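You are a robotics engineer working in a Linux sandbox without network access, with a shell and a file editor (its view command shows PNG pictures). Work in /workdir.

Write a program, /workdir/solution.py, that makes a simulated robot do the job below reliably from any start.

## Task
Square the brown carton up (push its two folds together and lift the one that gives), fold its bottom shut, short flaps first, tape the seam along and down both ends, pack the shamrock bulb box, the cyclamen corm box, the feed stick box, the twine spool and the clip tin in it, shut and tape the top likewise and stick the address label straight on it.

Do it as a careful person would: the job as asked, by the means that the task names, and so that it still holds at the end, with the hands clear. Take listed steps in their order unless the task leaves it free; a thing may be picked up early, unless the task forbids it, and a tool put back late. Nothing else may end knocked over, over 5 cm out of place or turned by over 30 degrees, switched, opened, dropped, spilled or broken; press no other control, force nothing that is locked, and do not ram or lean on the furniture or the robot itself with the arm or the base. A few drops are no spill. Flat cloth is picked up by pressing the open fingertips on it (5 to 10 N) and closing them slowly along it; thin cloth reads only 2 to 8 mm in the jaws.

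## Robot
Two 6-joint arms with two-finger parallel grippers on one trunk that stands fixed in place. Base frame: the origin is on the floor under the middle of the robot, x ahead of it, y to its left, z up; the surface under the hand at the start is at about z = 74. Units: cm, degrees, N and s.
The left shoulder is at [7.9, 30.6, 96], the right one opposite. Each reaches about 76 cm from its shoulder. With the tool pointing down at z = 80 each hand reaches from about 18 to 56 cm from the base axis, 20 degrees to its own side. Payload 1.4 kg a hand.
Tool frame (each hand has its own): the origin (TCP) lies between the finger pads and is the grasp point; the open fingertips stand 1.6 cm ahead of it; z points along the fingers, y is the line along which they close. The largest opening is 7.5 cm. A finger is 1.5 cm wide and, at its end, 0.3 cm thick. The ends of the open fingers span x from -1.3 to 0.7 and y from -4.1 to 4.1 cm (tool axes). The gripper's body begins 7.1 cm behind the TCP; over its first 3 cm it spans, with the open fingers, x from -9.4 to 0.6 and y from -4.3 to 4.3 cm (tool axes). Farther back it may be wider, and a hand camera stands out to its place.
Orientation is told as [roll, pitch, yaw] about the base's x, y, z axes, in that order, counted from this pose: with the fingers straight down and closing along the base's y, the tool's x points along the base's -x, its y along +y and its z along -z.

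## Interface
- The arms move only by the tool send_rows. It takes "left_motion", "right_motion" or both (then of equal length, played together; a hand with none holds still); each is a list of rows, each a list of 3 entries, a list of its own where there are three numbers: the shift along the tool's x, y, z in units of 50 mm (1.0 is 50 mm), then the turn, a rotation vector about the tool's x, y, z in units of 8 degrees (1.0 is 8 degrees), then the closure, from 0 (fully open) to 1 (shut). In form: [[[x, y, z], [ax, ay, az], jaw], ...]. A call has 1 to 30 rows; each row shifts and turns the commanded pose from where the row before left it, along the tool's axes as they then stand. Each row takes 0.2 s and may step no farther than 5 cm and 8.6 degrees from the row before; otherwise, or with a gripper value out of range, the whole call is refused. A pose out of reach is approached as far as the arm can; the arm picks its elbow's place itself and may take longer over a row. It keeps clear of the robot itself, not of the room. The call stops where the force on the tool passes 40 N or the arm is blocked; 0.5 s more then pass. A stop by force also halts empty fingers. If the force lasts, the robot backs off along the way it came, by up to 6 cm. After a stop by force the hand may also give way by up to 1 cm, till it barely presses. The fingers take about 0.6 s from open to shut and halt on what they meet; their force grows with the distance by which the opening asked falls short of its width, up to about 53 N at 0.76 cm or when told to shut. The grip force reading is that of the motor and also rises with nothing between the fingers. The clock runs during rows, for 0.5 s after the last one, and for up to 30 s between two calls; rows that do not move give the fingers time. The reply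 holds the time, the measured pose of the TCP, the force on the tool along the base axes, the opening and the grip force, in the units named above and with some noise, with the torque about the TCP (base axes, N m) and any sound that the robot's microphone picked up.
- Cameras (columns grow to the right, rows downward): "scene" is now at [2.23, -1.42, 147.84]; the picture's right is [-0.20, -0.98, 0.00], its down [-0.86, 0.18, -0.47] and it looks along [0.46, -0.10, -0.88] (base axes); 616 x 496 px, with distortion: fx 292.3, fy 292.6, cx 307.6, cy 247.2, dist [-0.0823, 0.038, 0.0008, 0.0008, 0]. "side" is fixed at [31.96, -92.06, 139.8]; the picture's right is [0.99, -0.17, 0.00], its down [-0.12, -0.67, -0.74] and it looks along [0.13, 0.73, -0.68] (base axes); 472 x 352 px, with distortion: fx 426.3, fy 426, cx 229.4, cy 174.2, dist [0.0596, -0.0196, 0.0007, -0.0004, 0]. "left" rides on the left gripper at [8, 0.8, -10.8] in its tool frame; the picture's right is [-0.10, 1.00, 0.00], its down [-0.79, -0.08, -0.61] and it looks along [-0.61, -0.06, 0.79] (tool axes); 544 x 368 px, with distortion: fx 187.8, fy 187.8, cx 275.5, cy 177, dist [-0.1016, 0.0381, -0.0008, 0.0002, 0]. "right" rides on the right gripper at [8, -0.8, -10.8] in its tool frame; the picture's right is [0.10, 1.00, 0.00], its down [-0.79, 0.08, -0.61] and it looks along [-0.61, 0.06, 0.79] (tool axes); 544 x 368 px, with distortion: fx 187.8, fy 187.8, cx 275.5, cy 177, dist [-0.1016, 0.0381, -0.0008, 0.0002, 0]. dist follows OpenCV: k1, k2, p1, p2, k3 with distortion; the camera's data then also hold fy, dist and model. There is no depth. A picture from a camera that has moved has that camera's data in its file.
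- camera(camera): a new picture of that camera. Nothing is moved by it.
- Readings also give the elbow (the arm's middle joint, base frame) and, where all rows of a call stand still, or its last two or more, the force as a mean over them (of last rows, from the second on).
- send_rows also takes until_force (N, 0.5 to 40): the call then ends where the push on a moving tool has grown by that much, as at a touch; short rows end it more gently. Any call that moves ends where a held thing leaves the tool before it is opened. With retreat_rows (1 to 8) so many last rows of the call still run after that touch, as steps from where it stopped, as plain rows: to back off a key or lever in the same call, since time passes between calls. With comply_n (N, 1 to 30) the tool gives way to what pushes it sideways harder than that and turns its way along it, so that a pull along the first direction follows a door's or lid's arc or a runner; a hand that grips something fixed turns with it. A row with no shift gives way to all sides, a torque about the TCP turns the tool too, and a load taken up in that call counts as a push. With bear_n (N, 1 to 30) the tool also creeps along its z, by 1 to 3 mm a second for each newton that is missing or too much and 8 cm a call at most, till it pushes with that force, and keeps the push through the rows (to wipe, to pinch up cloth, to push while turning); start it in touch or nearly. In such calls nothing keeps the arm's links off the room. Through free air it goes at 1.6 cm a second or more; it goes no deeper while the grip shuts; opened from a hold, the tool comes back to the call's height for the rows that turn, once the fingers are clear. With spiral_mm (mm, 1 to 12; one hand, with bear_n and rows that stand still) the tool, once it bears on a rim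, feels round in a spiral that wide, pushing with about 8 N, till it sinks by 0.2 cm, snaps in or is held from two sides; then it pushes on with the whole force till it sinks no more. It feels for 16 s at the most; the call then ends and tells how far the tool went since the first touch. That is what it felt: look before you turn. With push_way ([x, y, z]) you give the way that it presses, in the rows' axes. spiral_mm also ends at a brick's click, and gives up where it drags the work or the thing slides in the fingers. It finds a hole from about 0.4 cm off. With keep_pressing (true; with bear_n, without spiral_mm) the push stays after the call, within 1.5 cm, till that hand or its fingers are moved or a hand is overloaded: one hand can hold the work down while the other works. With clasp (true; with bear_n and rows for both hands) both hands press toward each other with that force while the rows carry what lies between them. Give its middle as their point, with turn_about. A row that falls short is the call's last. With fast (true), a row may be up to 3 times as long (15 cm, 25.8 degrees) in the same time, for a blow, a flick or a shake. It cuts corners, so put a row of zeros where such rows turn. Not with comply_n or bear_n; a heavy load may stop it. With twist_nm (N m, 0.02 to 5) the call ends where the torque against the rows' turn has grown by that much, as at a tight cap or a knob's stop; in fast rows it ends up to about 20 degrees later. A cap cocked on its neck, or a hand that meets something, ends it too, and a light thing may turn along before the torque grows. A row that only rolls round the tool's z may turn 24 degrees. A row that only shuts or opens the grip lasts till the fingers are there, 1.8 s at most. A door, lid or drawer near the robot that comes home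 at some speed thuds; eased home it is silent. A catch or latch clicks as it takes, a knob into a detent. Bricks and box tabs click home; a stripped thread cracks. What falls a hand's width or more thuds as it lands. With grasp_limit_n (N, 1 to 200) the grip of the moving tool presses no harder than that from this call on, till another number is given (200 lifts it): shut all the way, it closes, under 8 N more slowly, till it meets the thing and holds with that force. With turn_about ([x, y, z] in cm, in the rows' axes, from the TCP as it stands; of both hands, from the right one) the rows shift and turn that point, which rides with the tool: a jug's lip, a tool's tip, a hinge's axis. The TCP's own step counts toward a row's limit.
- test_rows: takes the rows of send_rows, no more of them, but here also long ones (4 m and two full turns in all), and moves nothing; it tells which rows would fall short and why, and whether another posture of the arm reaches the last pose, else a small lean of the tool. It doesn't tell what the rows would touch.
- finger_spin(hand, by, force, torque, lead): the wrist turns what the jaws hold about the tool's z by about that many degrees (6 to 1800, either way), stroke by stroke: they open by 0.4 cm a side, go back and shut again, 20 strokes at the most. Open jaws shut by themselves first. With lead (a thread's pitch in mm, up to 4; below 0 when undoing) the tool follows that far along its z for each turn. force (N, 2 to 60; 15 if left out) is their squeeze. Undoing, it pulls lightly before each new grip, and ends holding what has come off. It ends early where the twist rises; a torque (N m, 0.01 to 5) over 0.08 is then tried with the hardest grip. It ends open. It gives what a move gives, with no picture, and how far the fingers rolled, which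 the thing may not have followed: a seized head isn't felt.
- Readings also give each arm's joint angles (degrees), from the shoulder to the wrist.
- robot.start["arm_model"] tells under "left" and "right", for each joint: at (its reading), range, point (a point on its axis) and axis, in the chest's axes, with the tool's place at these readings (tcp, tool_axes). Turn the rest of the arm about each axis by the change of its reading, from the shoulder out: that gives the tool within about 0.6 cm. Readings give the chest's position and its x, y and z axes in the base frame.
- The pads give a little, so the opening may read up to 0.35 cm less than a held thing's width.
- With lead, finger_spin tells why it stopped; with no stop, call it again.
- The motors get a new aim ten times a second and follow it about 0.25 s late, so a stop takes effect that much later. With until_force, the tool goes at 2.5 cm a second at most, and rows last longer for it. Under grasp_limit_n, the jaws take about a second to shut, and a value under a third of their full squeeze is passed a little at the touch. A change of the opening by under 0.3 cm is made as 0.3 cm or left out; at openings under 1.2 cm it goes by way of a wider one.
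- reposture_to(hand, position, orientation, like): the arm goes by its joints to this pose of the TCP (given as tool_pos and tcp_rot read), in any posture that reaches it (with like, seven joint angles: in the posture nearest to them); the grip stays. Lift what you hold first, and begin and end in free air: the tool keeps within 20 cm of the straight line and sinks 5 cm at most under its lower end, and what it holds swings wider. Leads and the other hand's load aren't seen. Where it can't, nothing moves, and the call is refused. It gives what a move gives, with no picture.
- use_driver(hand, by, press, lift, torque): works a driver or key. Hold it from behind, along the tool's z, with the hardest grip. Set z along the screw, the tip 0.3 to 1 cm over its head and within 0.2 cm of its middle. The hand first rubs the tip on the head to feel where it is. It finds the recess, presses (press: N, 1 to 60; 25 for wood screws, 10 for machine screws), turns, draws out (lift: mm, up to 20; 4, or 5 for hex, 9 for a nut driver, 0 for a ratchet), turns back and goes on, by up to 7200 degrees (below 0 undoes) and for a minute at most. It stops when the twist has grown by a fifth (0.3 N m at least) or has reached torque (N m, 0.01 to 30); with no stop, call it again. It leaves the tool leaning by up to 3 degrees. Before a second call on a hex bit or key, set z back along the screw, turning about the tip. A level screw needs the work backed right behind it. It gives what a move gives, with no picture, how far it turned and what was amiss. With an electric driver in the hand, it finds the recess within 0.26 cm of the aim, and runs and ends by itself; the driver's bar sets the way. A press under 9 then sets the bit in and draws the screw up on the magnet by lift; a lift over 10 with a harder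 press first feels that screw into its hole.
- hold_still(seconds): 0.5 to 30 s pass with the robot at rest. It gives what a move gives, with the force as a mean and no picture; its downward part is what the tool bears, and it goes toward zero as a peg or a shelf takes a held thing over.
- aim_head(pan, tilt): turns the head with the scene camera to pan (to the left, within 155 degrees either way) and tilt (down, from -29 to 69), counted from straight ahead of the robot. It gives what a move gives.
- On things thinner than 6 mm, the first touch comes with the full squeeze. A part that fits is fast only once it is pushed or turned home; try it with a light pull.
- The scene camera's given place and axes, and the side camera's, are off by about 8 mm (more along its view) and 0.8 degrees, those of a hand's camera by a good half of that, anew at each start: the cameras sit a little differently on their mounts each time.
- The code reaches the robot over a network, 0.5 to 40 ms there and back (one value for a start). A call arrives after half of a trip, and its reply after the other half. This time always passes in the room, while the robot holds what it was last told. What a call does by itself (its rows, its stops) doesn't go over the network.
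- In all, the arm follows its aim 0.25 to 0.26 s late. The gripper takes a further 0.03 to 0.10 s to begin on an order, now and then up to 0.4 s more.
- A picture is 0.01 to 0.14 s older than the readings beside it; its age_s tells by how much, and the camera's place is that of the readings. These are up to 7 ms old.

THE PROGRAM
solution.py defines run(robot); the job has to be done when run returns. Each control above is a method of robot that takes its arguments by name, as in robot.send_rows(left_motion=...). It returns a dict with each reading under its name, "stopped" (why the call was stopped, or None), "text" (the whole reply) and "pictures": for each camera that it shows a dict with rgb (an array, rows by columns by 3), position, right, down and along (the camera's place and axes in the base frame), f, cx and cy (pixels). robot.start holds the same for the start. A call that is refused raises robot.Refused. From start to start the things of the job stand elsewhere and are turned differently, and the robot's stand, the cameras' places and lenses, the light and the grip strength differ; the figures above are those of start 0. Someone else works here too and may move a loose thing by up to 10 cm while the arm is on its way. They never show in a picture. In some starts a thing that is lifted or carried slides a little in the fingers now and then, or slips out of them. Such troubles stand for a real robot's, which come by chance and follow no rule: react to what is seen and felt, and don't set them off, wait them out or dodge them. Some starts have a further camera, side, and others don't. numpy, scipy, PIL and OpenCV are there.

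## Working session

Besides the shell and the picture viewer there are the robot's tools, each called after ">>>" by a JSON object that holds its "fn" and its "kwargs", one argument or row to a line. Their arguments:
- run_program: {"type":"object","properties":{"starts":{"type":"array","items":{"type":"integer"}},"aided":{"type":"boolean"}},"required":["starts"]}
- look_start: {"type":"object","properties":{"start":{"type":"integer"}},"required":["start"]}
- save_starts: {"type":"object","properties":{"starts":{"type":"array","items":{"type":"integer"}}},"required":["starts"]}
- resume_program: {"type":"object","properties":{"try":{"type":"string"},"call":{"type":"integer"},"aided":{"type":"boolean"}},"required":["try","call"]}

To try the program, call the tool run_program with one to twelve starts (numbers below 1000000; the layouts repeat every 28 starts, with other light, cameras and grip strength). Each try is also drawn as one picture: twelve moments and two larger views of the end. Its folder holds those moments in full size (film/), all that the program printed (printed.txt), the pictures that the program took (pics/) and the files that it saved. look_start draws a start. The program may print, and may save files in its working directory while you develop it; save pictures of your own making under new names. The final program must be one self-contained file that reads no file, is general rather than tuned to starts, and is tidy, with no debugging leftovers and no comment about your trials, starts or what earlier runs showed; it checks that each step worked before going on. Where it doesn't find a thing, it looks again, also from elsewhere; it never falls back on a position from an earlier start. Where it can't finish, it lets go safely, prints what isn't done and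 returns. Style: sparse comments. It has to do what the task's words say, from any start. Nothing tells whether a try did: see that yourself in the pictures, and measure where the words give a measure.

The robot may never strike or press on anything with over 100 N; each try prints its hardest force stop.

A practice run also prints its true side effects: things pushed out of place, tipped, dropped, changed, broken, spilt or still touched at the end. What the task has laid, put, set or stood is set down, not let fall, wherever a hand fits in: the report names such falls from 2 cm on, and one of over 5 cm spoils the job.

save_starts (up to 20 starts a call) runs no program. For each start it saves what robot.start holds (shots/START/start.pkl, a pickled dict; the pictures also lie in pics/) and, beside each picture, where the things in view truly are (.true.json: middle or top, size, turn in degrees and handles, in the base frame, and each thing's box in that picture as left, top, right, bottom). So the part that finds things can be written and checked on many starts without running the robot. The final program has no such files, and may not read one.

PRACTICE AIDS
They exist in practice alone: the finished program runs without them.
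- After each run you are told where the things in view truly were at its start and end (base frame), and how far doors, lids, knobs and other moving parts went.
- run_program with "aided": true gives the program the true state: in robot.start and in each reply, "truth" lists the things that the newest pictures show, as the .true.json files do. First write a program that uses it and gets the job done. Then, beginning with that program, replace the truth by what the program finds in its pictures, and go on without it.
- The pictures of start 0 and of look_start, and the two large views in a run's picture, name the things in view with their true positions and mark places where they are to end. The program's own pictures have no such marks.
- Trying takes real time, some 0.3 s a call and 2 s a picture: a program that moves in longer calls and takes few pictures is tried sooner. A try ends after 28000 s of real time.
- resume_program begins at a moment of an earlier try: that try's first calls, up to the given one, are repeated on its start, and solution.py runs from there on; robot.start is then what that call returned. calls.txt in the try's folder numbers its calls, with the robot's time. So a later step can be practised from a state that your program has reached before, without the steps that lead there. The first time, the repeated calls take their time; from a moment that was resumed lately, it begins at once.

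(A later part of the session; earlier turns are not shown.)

```bash
cd /workdir && cat src/j_tape.py src/l_label.py src/m_job.py
```

```text
ROLLER, ROLLER_RADIUS, GUN_WEIGHT = vec(14.15, -5.05, 0), 1.2, 4.2
GUN_POINTS = np.array([(3.9 + 5.25 * cos(a), 1 + 5.25 * sin(a), z) for z in (-2.9, 2.9) for a in range(0, 360, 30)]
                      + [p for z in (-2.9, 2.9) for p in ((15.3, -5, z), (14.15, -6.2, z), (13.2, -2.4, z), (-15.3, -1.65, z / 2))])
CARRY_GRIP = (vec(-6.4, -1.65, 0.1), rpy(0, -45, 0))
WORK_GRIP = (vec(-6.4, -1.65, -0.3), turn(Y, -15) @ rpy(0, 0, 180))


def gripping(gun, grip):
    return gun[0] + gun[1] @ grip[0], gun[1] @ grip[1]


def gun_at(roller, way, tilt):
    """The gun upright on its roller, rolling along a level way; a negative tilt leans the handle ahead."""
    axes = aim(cross(Z, way), way * sin(tilt) - Z * cos(tilt))
    return roller - axes @ ROLLER, axes


class Taper(Folder):
    def take_gun(self, grip):
        rig, room = self.rig, self.room
        for _ in range(4):
            before = self.gun
            p, R = gripping(lying_gun(before), grip)
            self.go("right", p + Z * 8 - R[:, 2] * 2, R, 0.25)
            self.look_again("right", "tape gun", self.see_gun, before)
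            p, R = gripping(lying_gun(self.gun), grip)
            if np.linalg.norm(rig.goal["right"][0] - p - Z * 8 + R[:, 2] * 2) > 2.5:
                continue
            self.must({"right": [(p + Z * 5 - R[:, 2], R), (p,)]}, step=1.5)
            self.must({"right": [(p, R, 1)]}, grasp_limit_n=FULL_GRIP)
            if 1.6 < rig.opening("right") < 3:
                break
            self.must({"right": [(p, R, 0.25), (p + Z * 8,)]}, step=2)
        else:
            raise Failed("the tape gun was not gripped")
        room.forget("gun")
        room.held["right"] = (GUN_POINTS - grip[0]) @ grip[1]
        rig.arms["right"].loads["gun"] = (-Z * GUN_WEIGHT, (vec(1, -0.5, 0) - grip[0]) @ grip[1])
        self.grip = grip
        self.must({"right": [(p + Z * 5,)]}, step=1)

    def lay_gun(self, place):
        rig, room = self.rig, self.room
        p, R = gripping(lying_gun(place), self.grip)
        self.go("right", p + Z * 4, R)
        self.must({"right": [(p,)]}, step=1)
        del rig.arms["right"].loads["gun"]
        self.must({"right": [(p,), ()]})
        self.must({"right": [(p, R, 0.25)]})
        self.grip, self.gun, room.held["right"] = None, place, np.zeros((0, 3))
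        room.boxes.update(gun_boxes(place))
        self.must({"right": [(p + Z * 8 - R[:, 2] * 2,)]}, step=2)
        self.see_gun(rig.look("right"), place, 4)

    def parking_place(self, zones):
        """A place beside the work where the right hand can take the gun both ways."""
        arm, table, options = self.rig.arms["right"], self.room.boxes["table"], []
        for x, y, yaw in product(range(39, 52, 2), range(-68, -40, 2), range(-130, -99, 6)):
            place = vec(*(vec(x, y, 0) - turn(Z, yaw) @ WORK_GRIP[0])[:2], yaw)
            middle, axes = gun = lying_gun(place)
            points = GUN_POINTS @ axes.T + middle
            clear = min(zone.distance(points).min() for zone in zones)
            inside = -max(table.distance(vec(*(middle + axes @ vec(*foot, 0))[:2], TABLE - 4)) for foot in ((3.9, 4), (3.9, -2), (8, 0)))
            if clear > 4 and inside > 1:
                poses = [gripping(gun, grip) for grip in (CARRY_GRIP, WORK_GRIP)]
                spare = min(arm.reach(p + Z * up, R) for p, R in poses for up in (0, 7))
                options.append((min(spare, 16) + min(clear, 14) + 2 * min(inside, 3), *place))
        if not options:
            raise Failed("no place was found to lay the tape gun")
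        return np.array(max(options)[1:])

    def gun_path(self, steps):
        """steps: the roller's place along the seam and above it, the gun's tilt, and the push along the seam and up."""
        ex, _, top = self.carton.frame()
        point = (ROLLER - self.grip[0]) @ self.grip[1]
        return [(*gripping(gun_at(top + ex * s + Z * z, -ex, tilt), self.grip), 1, (ex * along + Z * up, point)) for s, z, tilt, along, up in steps]

    def roller_height(self):
        p, R = self.rig.pose("right")
        return (p + R @ self.grip[1].T @ (ROLLER - self.grip[0]) - self.carton.frame()[2])[2]

    def hold_aside(self, gun_path):
        """Pins the carton by its far flap, clear of the gun's way."""
        ex, ey, top = self.carton.frame()
        tip = top - ex * 8.5 + ey * 6.5
        choices = [R for a in (-30, -50) for R in spun(turn(Z, a) @ ex * sin(52) - Z * cos(52), -Z, (-55, 0, 55))]
        p, R = self.room.stroke("left", [tip], choices, [self.carton.panels()], stiff=(0.6, 0.6, 0.3), wanted=3, other=gun_path)[0]
        self.approach("left", (p, R, 1), Z * 4, 2)
        self.must({"left": [(p,), (p, R, 1, (-Z * 6, TIP)), (p, R, 1, (-Z * PIN, TIP))]}, step=0.8)

    def tape(self):
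        """Rolls the gun up the right wall, along the seam and down the left wall, where it cuts."""
        rig = self.rig
        ex = self.carton.frame()[0]

        def roll(steps, brace=None):
            paths = {"right": self.gun_path(steps)}
            if brace is not None:
                paths["left"] = [(None, None, None, (ex * brace - Z * PIN, TIP))]
            self.must(paths, step=0.6, spin=3)

        def let_go():
            self.must({"left": [(None, None, None, NO_PUSH), (rig.goal["left"][0] + Z * 4 - ex * 1.5,)]}, step=1)

        self.go("right", *self.gun_path([(17, -5, 12, 0, 0)])[0][:2], wanted=2)
        roll([(13.6, -5, 12, 0, 0)], 0)
        roll([(13.5, -5, 12, -6, 0), (13.5, -1.5, 12, -6, 2)], 5)
        roll([(13.5, 0, 12, -3, 2), (13.4, 2.5, 10, 0, 1), (10, 2.5, 6, 0, 0), (10, 1.3, 6, 0, 0)], 1)
        roll([(10, 1.3, 6, 0, -6), (2, 1.3, 0, -1, -6)], 1)
        let_go()
        along = [(-6, 1.3, -15, 0, -6), (-10.5, 1.3, -35, 0, -6), (-12.2, 1.3, -45, 0, -4)]
        down = [(-13.5, -1.8, -55, 0, 0), (-13.5, -1.8, -55, 6, 0), (-13.5, -6.2, -55, 6, -1)]
        self.hold_aside(self.gun_path(along[:2] + [(-14.8, 0.5, -54, 0, 0)] + down[2:]))
        roll(along)
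        for more in (0, 1.2, 2.4):
            roll([(-13.5 - more, 1.6, -50, -1, 0), (-14.8 - more, 0.5, -54, -1, 0), (-14.8 - more, -1.8, -55, 0, 0)])
            if self.roller_height() < 0:
                break
        roll(down[:1])
        roll(down[1:], -4)
        roll([(-13.5, -6.2, -42, 5, 0), (-14, -6.2, -28, 4, 0)], -3)
        roll([(-14.2, -6.2, -28, 0, 0), (-18, -5, -28, 0, 0), (-19, 4, -28, 0, 0)], 0)
        let_go()


class Labeller(Packer):
    def take_label(self):
        """Pinches the label's free end and draws it off the feeder."""
        way = heading(self.feeder[2])
        tip = vec(*self.feeder[:2], TABLE + 7.5) - way * (LABEL[0] / 2 - 1.8)
        choices = [aim(way * cos(13) - Z * sin(13), cross(Z, way))]
        tips = [tip - way * 5, tip, tip - way * 10 + Z * 1.5]
        poses = self.room.stroke("left", tips, choices, [self.carton.panels()] * 3, opening=3.4, stiff=(1.5, 1.5, 20), skip=("feeder",), other=())
        self.go("left", *poses[0], 0.55, 2)
        self.must({"left": [poses[1], ()]}, step=1)
        self.must({"left": [(None, None, 1)]}, grasp_limit_n=FULL_GRIP)
        self.must({"left": [poses[2]]}, step=0.6)
        self.must({"left": [(poses[2][0] + Z * 13,)]}, step=1)
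        self.room.held["left"] = np.array([(x, y, z) for x in (-3.8, 3.8) for z in (2, 7, 11) for y in (-z / 3, z / 3)])
        del self.room.boxes["feeder label"]

    def stick_label(self):
        """Sets the label's far end on the near flap, rolls it down and wipes it."""
        room = self.room
        ex, ey, top = self.carton.frame()
        line = top - ey * 4.2
        R = aim(ex * cos(25) - Z * sin(25), ey)
        arc = [(-2, 9), (-2, 5.6)] + [(5.7 - 9.5 * cos(a), 9.5 * sin(a) + 0.2) for a in (28, 20, 12, 6, 2)]
        path = [(line + ex * s + Z * z - R @ TIP, R) for s, z in arc]
        self.go("left", *path[0])
        self.must({"left": path[1:]}, step=0.5)
        room.held["left"] = np.zeros((0, 3))
        choices = [aim(-ex * sin(a) - Z * cos(a), Z * side) for a in (35, 20) for side in (1, -1)]
        poses = room.stroke("right", [line + ex * s for s in (3, 5.3, 0, -5.3)], choices, [self.carton.panels()] * 4, opening=3.5, stiff=(20, 0.5, 20), other=())
        right = pressed(poses, jaw_for(3.5), -Z * 7)
        self.approach("right", right[0], Z * 4 + ex * 2, 1.5)
        self.must({"right": [right[0][:3], right[0], ()]}, step=0.8)
        p = path[-1][0]
        self.must({"left": [(p, R, 0.9)]})
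        self.must({"left": [(p - ex * 4,), (p - ex * 7 + Z * 3,)]}, step=0.5)
        R = aim(ex * cos(40) - Z * sin(40), ey)
        p = top - ex * 10 + ey * 4.5 - R @ TIP
        self.must({"left": [(p + Z * 3, R, 1), (p,), (p, R, 1, (-Z * 12, TIP))]}, step=1)
        self.must({"right": right[1:]}, step=0.4)
        self.must({"right": [right[-1][:3] + (NO_PUSH,), (right[-1][0] + Z * 5 + ex * 5,)], "left": [(p, R, 1, NO_PUSH), (p + Z * 4 - ex * 3,)]}, step=1)


FOLD_WAY = -80


def zone(spot, way, s, t, length, width):
    axes = turn(Z, way)
    return Box(vec(*spot[:2], TABLE) + axes @ vec(s, t, 0), axes, (length, width, 60))


def tape_way(spot):
    """The gun has to pass the left arm, so the seam points nearly at that shoulder."""
    return bearing(vec(*spot, 0) - shoulder("left")) + np.interp(spot[1], (-32, -24), (1, 4))


def roll_way(spot):
    """Both hands can stand square to the end walls."""
    return -92 + 0.9 * min(spot[1] + 19, 0)


def work_zones(spot):
    return [zone(spot, way, 0, 0, 24.7, 18) for way in (FOLD_WAY, tape_way(spot))]


def roll_zones(spot):
    return [zone(spot, roll_way(spot), 0, 0, 24.7, 27.6)]


def packing_zones(spot):
    return [zone(spot, FOLD_WAY, 0, 0, 24.7, 18), zone(spot + vec(2, 0), roll_way(spot), 0, 0, 24.7, 18)]


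class Job(Labeller):
    def prepare(self):
        self.survey()
        boxes, front = self.room.boxes, self.table[0]
        points = np.vstack([edge_points(boxes[key].corners()[[0, 2, 6, 4]], True) for key in ("feeder", "feeder label")])

        def beside_feeder(x, zones):
            return next(vec(x, y) for y in np.arange(-17, -90, -1) if min(z.distance(points).min() for z in zones((x, y))) > 3.5)

        self.roll_spot = beside_feeder(max(44, front + 17), roll_zones)
        self.spot = beside_feeder(max(43.5, front + 10), work_zones)
        if self.spot[1] < -24:
            self.spot = beside_feeder(max(41, front + 10), work_zones)
        self.pack_spot = beside_feeder(max(41, front + 8), lambda spot: packing_zones(spot) + [zone(spot, -90, -18, 0, 13, 8)])
        self.zones = roll_zones(self.roll_spot) + work_zones(self.spot) + packing_zones(self.pack_spot)
        self.parking = self.parking_place(self.zones + [boxes["poster"]])

    def open_up(self):
        for attempt in range(9):
            flat = self.opening_place()
            foot, way = flat.wall(0)[0], bearing(flat.axes[:, 0])
            self.clear(self.zones + [zone(foot, way, -12, -3, 14, 11), zone(foot, way, 8.5, 0, 40, 26)])
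            if flat is not self.carton:
                self.slide(flat)
            elif self.square((0.5, 0.62, 0.38)[attempt % 3]):
                return
        raise Failed("the carton does not open")

    def stand(self, stance):
        """Rolls the carton a quarter turn at a time, well away from the table's edge."""
        for _ in range(5):
            if self.carton.stance == stance:
                return
            self.bring(self.roll_spot, roll_way(self.roll_spot), 3)
            roll = max((90, -90), key=lambda a: self.carton.rolled(a).axes[:, 2] @ (Z * stance + X * 0.5))
            spot = self.pack_spot + (2, 0) if self.carton.rolled(roll).stance == UPRIGHT else self.roll_spot
            self.carry(spot, roll_way(spot), roll, 2)
        raise Failed("the carton was not turned")

    def fold_bottom(self):
        self.stand(BOTTOM_UP)
        self.bring(self.spot, FOLD_WAY)
        self.fold_short(130)
        self.fold_near()

    def fetch_gun(self):
        self.rest("left")
        self.take_gun(CARRY_GRIP)
        self.home = self.gun
        self.lay_gun(self.parking)

    def tape_seam(self):
        self.bring(self.spot, tape_way(self.spot), 1.5)
        self.hold_shut()
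        self.take_gun(WORK_GRIP)
        self.tape()
        self.lay_gun(self.parking)
        self.see_carton(free=HANDS)

    def turn_over(self):
        self.stand(UPRIGHT)
        self.bring(self.pack_spot, FOLD_WAY)

    def fold_top(self):
        self.bring(self.pack_spot, FOLD_WAY, 3)
        self.fold_short(126)
        self.fold_near()

    def return_gun(self):
        self.rest("left")
        self.take_gun(CARRY_GRIP)
        self.lay_gun(self.home)
        self.rest("right")

    def label(self):
        self.take_label()
        self.stick_label()
        self.rest(*HANDS)

    def steps(self):
        return [("finding the things", self.prepare), ("squaring the carton", self.open_up),
                ("folding the bottom", self.fold_bottom), ("fetching the tape gun", self.fetch_gun), ("taping the bottom", self.tape_seam),
                ("turning the carton over", self.turn_over), ("packing", self.pack), ("folding the top", self.fold_top),
                ("taping the top", self.tape_seam), ("putting the tape gun back", self.return_gun), ("sticking the label on", self.label)]
```

```bash
cd /workdir && cat src/k_pack.py; cat exp/job.py; cat tools/mk.sh; cat tools/dbg.py
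```

```text
# Along the seam, across it, the end toward which the fingers lean, and their leans: three for boxes, two for round things.
SLOTS = [(6.5, -3.3, 1, (31, 35, 27)), (6.4, 2.3, 1, (31, 35, 27)), (-6.4, 2.3, -1, (31, 35, 27)), (-6.4, -3.4, -1, (34, 37)), (-0.7, -3.4, -1, (0, 5))]


def slots_for(item, free):
    return [slot for slot in (SLOTS[3:] if item.round else SLOTS[:3]) if slot in free]


class Packer(Taper):
    def fit(self, hand, item):
        """A function that tells how well the hand fits at the item: positive where it reaches and is clear."""
        arm = self.rig.arms[hand]
        gaps = self.room.checker(hand, min(7.5, item.size[1] + 2.2), ("table", "item " + item.name), self.carton.panels(), ())
        overhead = self.room.boxes["feeder label"].distance(item.rim()).min()

        def merit(yaw, lean, bank=0.0):
            p, R = item.grip(yaw, lean, bank)
            spare = min(arm.reach(p + Z * up, R) for up in (0, 5)) - 8
            return spare if spare < 0 else min(spare / 5, 2.5, gaps(arm.joints(p, R))[1].min() - 0.4, 3 * overhead - 1)
        return merit

    def pick(self, hand, item, yaw, lean, bank=0.0):
        """Gives False where the item has gone elsewhere or stays behind."""
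        rig, room, name = self.rig, self.room, item.name
        p, R = item.grip(yaw, lean, bank)
        skew = 0 if item.round else abs(wrap(yaw - item.yaw, 180))
        jaw = jaw_for(item.size[1] + 2.2 + skew / 10)
        self.go(hand, p + Z * 7, R, jaw, 2)
        self.look_again(hand, name, partial(self.see_item, name), item.middle)
        seen = self.items[name]
        turned = 0 if item.round else wrap(seen.yaw - item.yaw, 180)
        p, R = seen.grip(yaw + turned, lean, bank)
        if np.linalg.norm(rig.goal[hand][0] - p - Z * 7) > 2 or abs(turned) > 12:
            return False
        self.must({hand: [(p + Z * 4.5, R), (p,)]}, step=1.2)
        self.must({hand: [(p, R, 1)]}, grasp_limit_n=SOFT_GRIP)
        if not -0.8 < rig.opening(hand) - item.size[1] < 0.6 + skew / 12 + abs(bank) / 15:
            self.must({hand: [(p, R, jaw), (p + Z * 7,)]}, step=2)
            return False
        room.forget("item " + name)
        room.held[hand] = (seen.box().corners() - p) @ R
        self.must({hand: [(p + Z * 5,)]}, step=1.5)
        return True

    def release(self, hand, item):
        self.must({hand: [(None, None, jaw_for(self.rig.opening(hand) + 1.2))]})
        self.room.held[hand] = np.zeros((0, 3))
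        self.note(item)

    def best_packing(self, item, slots):
        """Merit, slot, and the right hand's yaw and lean at the item."""
        merit = self.fit("right", item)
        options = [(merit(yaw, lean) - 0.3 * rank, slot, yaw, lean) for slot in slots for rank, lean in enumerate(slot[3]) for yaw in item.yaws()]
        return max(options, key=lambda option: option[0])

    def stow(self, item, slot, lean):
        """Lowers the held item along the carton's middle, then shifts it to its place."""
        carton = self.carton
        ex, ey, _ = carton.frame()
        placed = item.at(carton.middle + ex * slot[0] + ey * slot[1], bearing(ex * slot[2]), TABLE + 2 * CARD)
        p, R = placed.grip(placed.yaw, lean)
        foot = R.T @ (placed.middle - p - Z * placed.size[2] / 2)
        p, R, _ = self.room.ease("right", p + R @ foot, R, foot, item.size[1] + 1, (2, 4, 6), wanted=1.0, skip=("table", "item"), extra=carton.panels(), other=())
        middle = p - ey * ((p - carton.middle) @ ey) * 0.8
        middle += ex * (np.clip((p - carton.middle) @ ex, -5, 5) - (p - carton.middle) @ ex)
        tips = [middle + Z * up for up in (21.5, 17, 12, 7)]
        poses = self.room.stroke("right", tips, [R], [carton.panels()] * 4, point=np.zeros(3), opening=item.size[1], wanted=1.5, other=())
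        self.go("right", *poses[0], wanted=2)
        self.must({"right": poses[1:] + [(p + Z * 4.5, R)]}, step=1.5)
        self.must({"right": [(p - Z * 0.3,), ()]}, step=0.7)
        self.release("right", placed)
        self.must({"right": [(p + Z * 4.5,)] + poses[::-1]}, step=2)

    def best_take(self, item):
        """Merit, hand, yaw, lean and bank."""
        best = (-np.inf,)
        twists = [(0, 0)] if item.round else list(product((0, 10, -10, 20, -20), (0, 12, -12)))
        for hand in HANDS:
            merit = self.fit(hand, item)
            for lean, (skew, bank), yaw in product((0, 15, 30, 40, 50), twists, item.yaws()):
                loss = abs(skew) / 16 + abs(bank) / 12 + lean / 100 + 0.3 * (hand == "right")
                if 2.5 - loss > best[0]:
                    best = max(best, (merit(yaw + skew, lean, bank) - loss, hand, yaw + skew, lean, bank))
        return best

    def neighbours(self, item):
        return [box for key, box in self.room.boxes.items() if key not in ("table", "item " + item.name)] + self.carton.panels()

    def relay(self, item, zones, slots):
        """Sets the item outside the zones and, if it can be, where the right hand packs it from."""
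        _, hand, yaw, lean, bank = self.best_take(item)
        others = self.neighbours(item)
        spots = [vec(x, y, TABLE + 2) for x in np.arange(self.table[0] + 4, 66, 2.5) for y in np.arange(self.table[1] - 4, -18, -2.5)]
        spots = [s for s in spots if min(box.distance(s) for box in others + zones) > 4.2]
        best = (-np.inf,)
        for rank, spot in enumerate(sorted(spots, key=lambda s: np.linalg.norm(s - shoulder("right")))):
            for to in range(-180, 180, 20):
                there = item.at(spot, to)
                rim = there.rim()
                gap = min(box.distance(rim).min() for box in others + zones)
                if gap < 2.1 or self.room.boxes["table"].distance(rim * (1, 1, 0) + Z * (TABLE - 4)).max() > -0.5:
                    continue
                merit = min(self.fit(hand, there)(to, lean, bank), 1.5, gap / 2.5) - rank / 60
                if merit + 1 > best[0] and merit > -1:
                    merit += np.clip(self.best_packing(there, slots[:1])[0], 0, 1)
                    best = max(best, (merit, there), key=lambda option: option[0])
            if best[0] > 2.4 - rank / 60:
                break
        if len(best) < 2:
            raise Failed(f"no place was found to set the {item.name}")
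        self.rest(HANDS[hand == "left"])
        if self.pick(hand, item, yaw, lean, bank):
            p, R = best[1].grip(best[1].yaw, lean, bank)
            self.go(hand, p + Z * 5, R, wanted=2)
            self.must({hand: [(p - Z * 0.3,), ()]}, step=0.8)
            self.release(hand, best[1])
            self.must({hand: [(p + Z * 7,)]}, step=2)
        self.rest("right")

    def drag(self, item):
        """Draws an item that cannot be gripped to a better place, under a fingertip. Gives False if there is no way."""
        others = self.neighbours(item)
        now = np.array([box.distance(item.rim()).min() for box in others])
        for far, way in product((5, 8, 12, 16), sorted(range(-180, 180, 20), key=lambda a: -abs(a))):
            there = item.at(item.middle + heading(way) * far, item.yaw)
            swept = np.vstack([item.rim() + heading(way) * s for s in np.arange(1, far + 0.5)])
            if self.room.boxes["table"].distance(swept * (1, 1, 0) + Z * (TABLE - 4)).max() > -1.5:
                continue
            if any(box.distance(swept).min() < min(gap, 1.5) for box, gap in zip(others, now)) or self.best_take(there)[0] < 1:
                continue
            for hand in HANDS:
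                tips = [at.middle + Z * item.size[2] / 2 - heading(way) * 0.5 for at in (item, there)]
                out = heading(bearing(item.middle - shoulder(hand)))
                choices = [R for lean in (20, 35, 55) for R in spun(out * sin(lean) - Z * cos(lean), -Z, (0, 90, -90))]
                start, end = self.room.stroke(hand, tips, choices, [self.carton.panels()] * 2, stiff=(0.6, 0.6, 0.3), wanted=1.5, skip=("item " + item.name,), other=())
                if self.room.cost < 3:
                    self.rest(HANDS[hand == "left"])
                    self.go(hand, start[0] + Z * 4, start[1], 1, 1.5)
                    push = (heading(way) * 2 - Z * 5, TIP)
                    self.must({hand: [start, (*start, 1, (-Z * 5, TIP)), (*start, 1, push), end, (*end, 1, NO_PUSH), (end[0] + Z * 4,)]}, step=0.7)
                    self.note(there)
                    self.rest(hand)
                    self.seek(item.name, partial(self.see_item, item.name), there.middle, far + 3)
                    return True
        return False

    def shift_one(self, names, zones, free):
        """Moves the easiest of these items; where none can be had, one that lies next to them."""
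        takes = sorted(((min(self.best_take(self.items[name])[0], 1) - self.items[name].middle[0] / 500, name) for name in names), reverse=True)
        merit, name = takes[0]
        if merit < 0.2:
            if any(self.drag(self.items[name]) for _, name in takes):
                return
            beside = [i for i in self.items.values() if i.name not in self.packed and np.linalg.norm(i.middle - self.items[name].middle) < 16]
            zones = zones + [Box(self.items[name].middle, np.eye(3), (16, 16, 16))]
            name = max(beside, key=lambda i: self.best_take(i)[0]).name
        item = self.items[name]
        self.relay(item, zones, slots_for(item, free))

    def clear(self, zones):
        for _ in range(12):
            blocking = [name for name, item in self.items.items() if min(zone.distance(item.rim()).min() for zone in zones) < 1.7]
            if not blocking:
                return
            self.shift_one(blocking, zones, SLOTS)
        raise Failed("the work place could not be cleared")

    def pack(self):
        for _ in range(24):
            free = [slot for slot in SLOTS if slot not in self.packed.values()]
            waiting = [name for name in ITEMS if name not in self.packed]
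            if not waiting:
                self.room.forget("item")
                return
            options = [(self.best_packing(item, slots_for(item, free)), item) for item in map(self.items.get, waiting)]
            (merit, slot, yaw, lean), item = max(options, key=lambda option: option[0][0])
            if merit < 0.3:
                self.shift_one(waiting, [], free)
                continue
            self.rest("left")
            if self.pick("right", item, yaw, lean):
                self.stow(item, slot, lean)
                self.packed[item.name] = slot
                self.see_carton(free=HANDS)
        raise Failed("not packed: " + ", ".join(waiting))

import sys as _sys
_KINDS={c.__name__:c for c in (Box,Carton,Item,Arm)}
def _plain(o):
    if type(o).__name__ in _KINDS: return {'__kind':type(o).__name__,**{k:_plain(v) for k,v in vars(o).items()}}
    if isinstance(o,dict): return {k:_plain(v) for k,v in o.items()}
    if type(o) in (list,tuple): return type(o)(_plain(v) for v in o)
    return o
def _live(o):
    if isinstance(o,dict) and '__kind' in o:
        x=object.__new__(_KINDS[o['__kind']]); x.__dict__.update({k:_live(v) for k,v in o.items() if k!='__kind'}); return x
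    if isinstance(o,dict): return {k:_live(v) for k,v in o.items()}
    if type(o) in (list,tuple): return type(o)(_live(v) for v in o)
    return o
def save_job(job,step):
    d=dict(step=step,job={k:v for k,v in vars(job).items() if k not in('rig','room')},rig={k:v for k,v in vars(job.rig).items() if k not in('robot','last')},room={k:v for k,v in vars(job.room).items() if k!='rig'})
    _pk.dump(_plain(d),open(f'state{Proxy.me.n}.pkl','wb'))
def load_job(job):
    import os,shutil,glob
    px=Proxy.me
    have=[int(os.path.basename(f)[5:-4]) for f in glob.glob(px.source+'/state*.pkl')]
    for k in have:
        if k<px.upto: shutil.copy(f'{px.source}/state{k}.pkl','.')
    have=[k for k in have if k<=px.upto]
    if not have: return 0
    n=max(have); d=_live(_pk.load(open(f'{px.source}/state{n}.pkl','rb')))
    for rec in px.old[1:n+1]:
        _pk.dump(rec,px.out)
        if rec[0]!='camera': job.rig.last=px.unpack(rec[2])
    px.n=n; px.newest=px.unpack(px.old[n][2])
    if n==px.upto: print("======== live from",n)
    vars(job).update({k:v for k,v in d["job"].items() if k!="cam"}); vars(job.rig).update(d['rig']); vars(job.room).update(d['room'])
    return d['step']
def _where():
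    f=_sys._getframe(2); names=[]
    while f and len(names)<3:
        n=f.f_code.co_name
        if n not in('follow','must','move','travel','<dictcomp>','<listcomp>','<genexpr>','run','roll','_w') and not n.startswith('_'): names.append(n)
        f=f.f_back
    return '<'.join(names[:2])
def _spy(cls,name,after):
    old=getattr(cls,name)
    def _w(self,*a,**k):
        r=old(self,*a,**k); after(self,r,*a,**k); return r
    setattr(cls,name,_w)
def _played(rig,r,tracks,options):
    t=f"#{Proxy.me.n} {rig.last['clock']:.0f}s {_where()}"
    for h in tracks:
        p,R=rig.pose(h)
        t+=f" | {h[0]} p{p.round(1)} e{(p-tracks[h][-1][0]).round(1)} a{np.linalg.norm(rotvec(R@tracks[h][-1][1].T)):.0f} F{rig.force(h).round(0)} o{rig.opening(h)}"
    print(t)
_spy(Rig,'play',_played)
_track=track; _fits=[]
def track(*a):
    r=_track(*a); _fits.append(f'{r[1]:.2f}/{r[2]:.2f}'); return r
def _carton(job,r,*a,**k):
    print(f"#{Proxy.me.n} SEE {_where()} carton {r.middle.round(1)} way {bearing(r.axes[:,0]):.1f} shear {r.shear:.0f} fits {' '.join(_fits)}"); _fits.clear()
    if any('carton' in t['name'] for t in Proxy.me.newest.get('truth',[])): true_carton(r)
_spy(Eyes,'see_carton',_carton)
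def _tt(name):
    t=T(name); return '' if not t else f" TRUE {t.get('centre',t.get('top'))} y{t.get('yaw')} t{t.get('tilt')}"
def _item(job,r,name,cam,*a):
    i=job.items.get(name); print(f"#{Proxy.me.n} SEE {name} by {cam.name}: "+(f"{i.middle.round(1)} y{i.yaw:.0f}" if r else 'NOT FOUND')+_tt(name))
_spy(Eyes,'see_item',_item)
_spy(Eyes,'see_gun',lambda job,r,cam,*a: print(f"#{Proxy.me.n} SEE gun by {cam.name}: {job.gun.round(1) if r else 'NOT FOUND'}"+_tt('tape gun')))
_spy(Eyes,'see_feeder',lambda job,r,cam,*a: print(f"#{Proxy.me.n} SEE feeder by {cam.name}: {job.feeder.round(1) if r else 'NOT FOUND'}"+_tt('address label')))
_get=Proxy.__getattr__
def _loud(self,name):
    call=_get(self,name)
    def _c(**k):
        r=call(**k)
        if name!='camera':
            e=extra(r)
            if e or r.get('stopped'): print(f"     >> #{self.n}",r.get('stopped') or '',e[:300])
        return r
    return _c
Proxy.__getattr__=_loud
UPTO=99
def run(robot):
    job=Job(robot); first=load_job(job) if robot.source else 0
    for i,(name,step) in enumerate(job.steps()):
        if i<first: continue
        save_job(job,i)
        if i>=UPTO: break
        print(f"=== STEP {i} {name} at call {Proxy.me.n} clock {job.rig.last['clock']:.0f} cpu {_time.process_time():.0f}")
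        step()
    print(f"=== DONE at call {Proxy.me.n} clock {job.rig.last['clock']:.0f}")
#!/bin/bash
# usage: mk.sh experiment.py [run_dir call]  -> solution.py = src/* + dbg + experiment (+ replay)
cd /workdir
cat src/*.py tools/devcal.py tools/dbg.py $1 > solution.py
SRC=None; N=0
if [ -n "$2" ]; then SRC="'$(ls -d /workdir/runs/$2*)'"; N=$3; fi
cat >> solution.py <<X

_run = run
def run(robot):
    try: _run(Proxy(robot, $SRC, $N))
    except Exception: print(_tb.format_exc())
X
python3 -m py_compile solution.py

# ---- debugging helpers (development only)
import time as _time
np.set_printoptions(precision=2, suppress=True, linewidth=200)
_SKIP = ("_tool_pos","_tcp_rot","_ft_force","_torque","_opening","_gripper_force","_joint angles","_elbow","chest ","head pan","clock","joints allow","mean force","stops so far")
def extra(r):
    return " | ".join(l for l in r["text"].split("\n") if not any(s in l for s in _SKIP))
def show(rig, tag, hands=HANDS):
    r = rig.last
    for h in hands:
        p, R = rig.pose(h)
        print(f"#{Proxy.me.n} {tag} {h[0]} p{p.round(1)} e{(p-rig.goal[h][0]).round(1)} rpy{to_rpy(R).round(0)} er{rotvec(R@rig.goal[h][1].T).round(1)} F{rig.force(h).round(1)} m{margin(h,*rig.reading(h)):.0f} o{rig.opening(h)}")
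    e = extra(r)
    if e or r["stopped"]: print("     >>", r["stopped"], e[:400])
def truth(rig, key="carton", full=False):
    out=[]
    for t in Proxy.me.newest.get("truth", []):
        if key in t["name"]:
            n=t["name"].replace("brown carton","C")
            if full: print("   ", t)
            elif "now" in t: out.append(f"{n.replace(' bottom flap','-B').replace(' top flap','-T')}={t['now']:.0f}")
            else: out.append(f"{n}@{t.get('centre',t.get('top'))} y{t.get('yaw')} t{t.get('tilt')}")
    if out: print("     T:", "; ".join(out))
import builtins as _b
_log = open("log.txt", "w")
def print(*a, **k):
    _b.print(*a, **k, file=_log); _log.flush()
import pickle as _pk, traceback as _tb
class Proxy:
    """Records replies; on a resume, hands the recorded ones back first."""
    def __init__(self, robot, source=None, upto=0):
        self.robot, self.n, self.old, self.upto = robot, 0, [], upto
        self.out = open("rec.pkl", "wb"); self.source=source
        if source:
            with open(source + "/rec.pkl", "rb") as f:
                for _ in range(upto + 1): self.old.append(_pk.load(f))
            self.Refused = robot.Refused if robot else Exception
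            self.start = self.unpack(self.old[0][2]); _pk.dump(self.old[0], self.out)
        else:
            self.Refused = robot.Refused
            self.start = robot.start; _pk.dump(("start", {}, self.pack(robot.start)), self.out)
        Proxy.me = self; self.newest = self.start
    def pack(self, r):
        r = dict(r); r["pictures"] = {k: dict(v, rgb=cv2.imencode(".png", np.ascontiguousarray(v["rgb"]))[1]) for k, v in r.get("pictures", {}).items()}
        return r
    def unpack(self, r):
        r = dict(r); r["pictures"] = {k: dict(v, rgb=cv2.imdecode(v["rgb"], 1)) for k, v in r["pictures"].items()}
        return r
    def __getattr__(self, name):
        def call(**k):
            if self.n < self.upto:
                self.n += 1
                rec = self.old[self.n]
                if rec[0] != name: raise RuntimeError(f"replay differs at {self.n}: {rec[0]} vs {name}")
                for key in k:
                    if key.endswith("motion"):
                        a, b = ([r[0] + r[1] + [r[2]] for r in d.get(key, [])] for d in (k, rec[1]))
                        if np.shape(a) != np.shape(b) or np.abs(np.sum(a, 0) - np.sum(b, 0)).max() > 0.03: print("!! replay rows differ at", self.n)
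                _pk.dump(rec, self.out)
                if self.n == self.upto: print("======== live from", self.n)
                self.newest = self.unpack(rec[2]); return self.newest
            if self.robot is None: raise SystemExit("end of record")
            r = getattr(self.robot, name)(**k)
            self.n += 1
            _pk.dump((name, k, self.pack(r)), self.out); self.out.flush()
            self.newest = r
            return r
        return call

def devcal(rig,start):
    for h in HANDS: rig.arms[h].errors=np.array(DEVCAL[f"{start}{h}"]); rig.sync(h)
def T(name):
    for t in Proxy.me.newest.get("truth", []):
        if t["name"]==name: return t

CAM_AT=vec(8,0,-10.8); CAM_WAY=unit(vec(-.2,0,.98))
def observe(room,hand,eye,target):
    best=None
    for a in range(0,360,10):
        d=unit(target-eye); C=aim(d,turn(d,a)@np.cross(d,Z+vec(.01,0,0))); R=C@aim(CAM_WAY,X).T; p=eye-R@CAM_AT
        m=min(room.rig.arms[hand].reach(p,R),25,room.gap(hand,p,R)*4)
        if best is None or m>best[0]: best=(m,p,R)
    print('observe',best[0]); room.travel(hand,*best[1:])
def room4(rig):
    room=Room(rig)
    room.boxes['table']=Box((65,-15,70),np.eye(3),(70,120,8))
    room.boxes['feeder']=Box((61,14,77.8),np.eye(3),(15,12,7.6))
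    room.boxes['poster']=Box((80,-20,90),np.eye(3),(16,50,34))
    room.boxes['items']=Box((53,27,76),np.eye(3),(38,32,4))
    return room
def report(room,hand,poses,tag=''):
    print(tag,hand,f'cost {room.cost:.1f} margins',[round(room.rig.arms[hand].reach(p,R)) for p,R in poses],'z',poses[0][1][:,2],poses[-1][1][:,2],'x',poses[0][1][:,0],poses[-1][1][:,0])
def poses_of(poses,jaw=None,pushes=None,point=vec(0,0,1.6)):
    return [(p,R,jaw,None if pushes is None else (pushes[i],point)) for i,(p,R) in enumerate(poses)]
def true_carton(guess):
    obs=[];a=guess.shear;fl=guess.flaps.copy();W=('front','right','back','left')
    for t in Proxy.me.newest.get("truth", []):
        w=t['name'].split()
        if t['name']=='brown carton': obs.append((None,0,t['centre']))
        elif 'carton' in w and w[-1]=='wall':
            obs.append((None,W.index(w[2]),t['centre'])); a=180-t['now'] if w[2]=='back' else t['now']
        elif 'carton' in w and w[-1]=='flap':
            e=int(w[3]=='top'); fl[e,W.index(w[2])]=t['now']; obs.append((e,W.index(w[2]),t['pivot']))
    def make(x): return Carton(guess.middle+x[:3],from_rotvec(x[3:6])@guess.axes,a,fl)
    def f(x):
        c=make(x); return np.r_[np.concatenate([(c.wall(i)[0] if e is None else c.flap(e,i)[0])-p for e,i,p in obs]),x*.002]
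    r=least_squares(f,np.zeros(6)); c=make(r.x)
    print(f"     carton {c.middle.round(1)} moved{r.x[:3].round(1)} turned{r.x[3:].round(0)} shear {a:.0f} flaps {fl.round().astype(int).tolist()} ({len(obs)} parts, res {np.abs(r.fun).max():.1f})")
    return c

TABLES={0:(30,-95),4:(30,-75),12:(35,-90)}
def room_true(rig,start):
    room=Room(rig); x,y=TABLES[start]; tr={t['name']:t for t in rig.robot.start['truth']}
    room.boxes['table']=Box((x+35,y+60,70),np.eye(3),(70,120,8))
    room.boxes['poster']=Box((x+50,y+55,90),np.eye(3),(16,60,34))
    for k,t in tr.items():
        if k.endswith(('box','spool','tin')): room.boxes['item '+k]=Box(t['centre'],turn(Z,t['yaw']),t['size'])
    t=tr['address label']; A=turn(Z,t['yaw']); room.boxes['feeder']=Box(vec(*t['centre'][:2],77.8)+A[:,1]*2,A,(12,15,7.6))
    return room

def checkpoint(rig,room,**more):
    _pk.dump(dict(n=Proxy.me.n,goal=rig.goal,cmd=rig.cmd,errors={h:rig.arms[h].errors for h in HANDS},loads={h:rig.arms[h].loads for h in HANDS},head=rig.head_error,held=room.held,
        boxes={k:(b.middle,b.axes,b.half*2) for k,b in room.boxes.items()},more={k:(vars(v) if isinstance(v,Carton) else v) for k,v in more.items()}),open(f'state{Proxy.me.n}.pkl','wb'))
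    print('checkpoint',Proxy.me.n)
def restore(robot):
    """Skips the recorded calls and takes the state saved at that call."""
    px=Proxy.me; d=_pk.load(open(f'{px.source}/state{px.upto}.pkl','rb')); rig=Rig(robot)
    for rec in px.old[1:]:
        _pk.dump(rec,px.out)
        if rec[0]!='camera': rig.last=px.unpack(rec[2])
    px.n=px.upto; px.newest=px.unpack(px.old[-1][2]); print("======== live from",px.n)
    rig.goal,rig.cmd,rig.head_error=d['goal'],d['cmd'],d['head']; room=Room(rig); room.held=d['held']
    for h in HANDS: rig.arms[h].errors,rig.arms[h].loads=d['errors'][h],d['loads'][h]
    room.boxes={k:Box(*v) for k,v in d['boxes'].items()}
    return rig,room,{k:(Carton(**v) if isinstance(v,dict) and 'shear' in v else v) for k,v in d['more'].items()}

def observe_any(room,hand,eyes,target,extra=()):
    best=None
    for eye in eyes:
      for tilt in (vec(-.2,0,.98),vec(.1,0,1),vec(-.2,.4,.9),vec(-.2,-.4,.9)):
        for a in range(0,360,20):
            d=unit(target-eye); C=aim(d,turn(d,a)@np.cross(d,Z+vec(.01,0,0))); R=C@aim(tilt,X).T; p=eye-R@CAM_AT
            m=min(room.rig.arms[hand].reach(p,R),20)
            if m>6: m=min(m,room.gap(hand,p,R,0,extra=extra)*4)
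            if best is None or m>best[0]+.5: best=(m,p,R,eye)
    print('observe',best[0],best[3]); room.travel(hand,*best[1:3],jaw=1,extra=extra)
```

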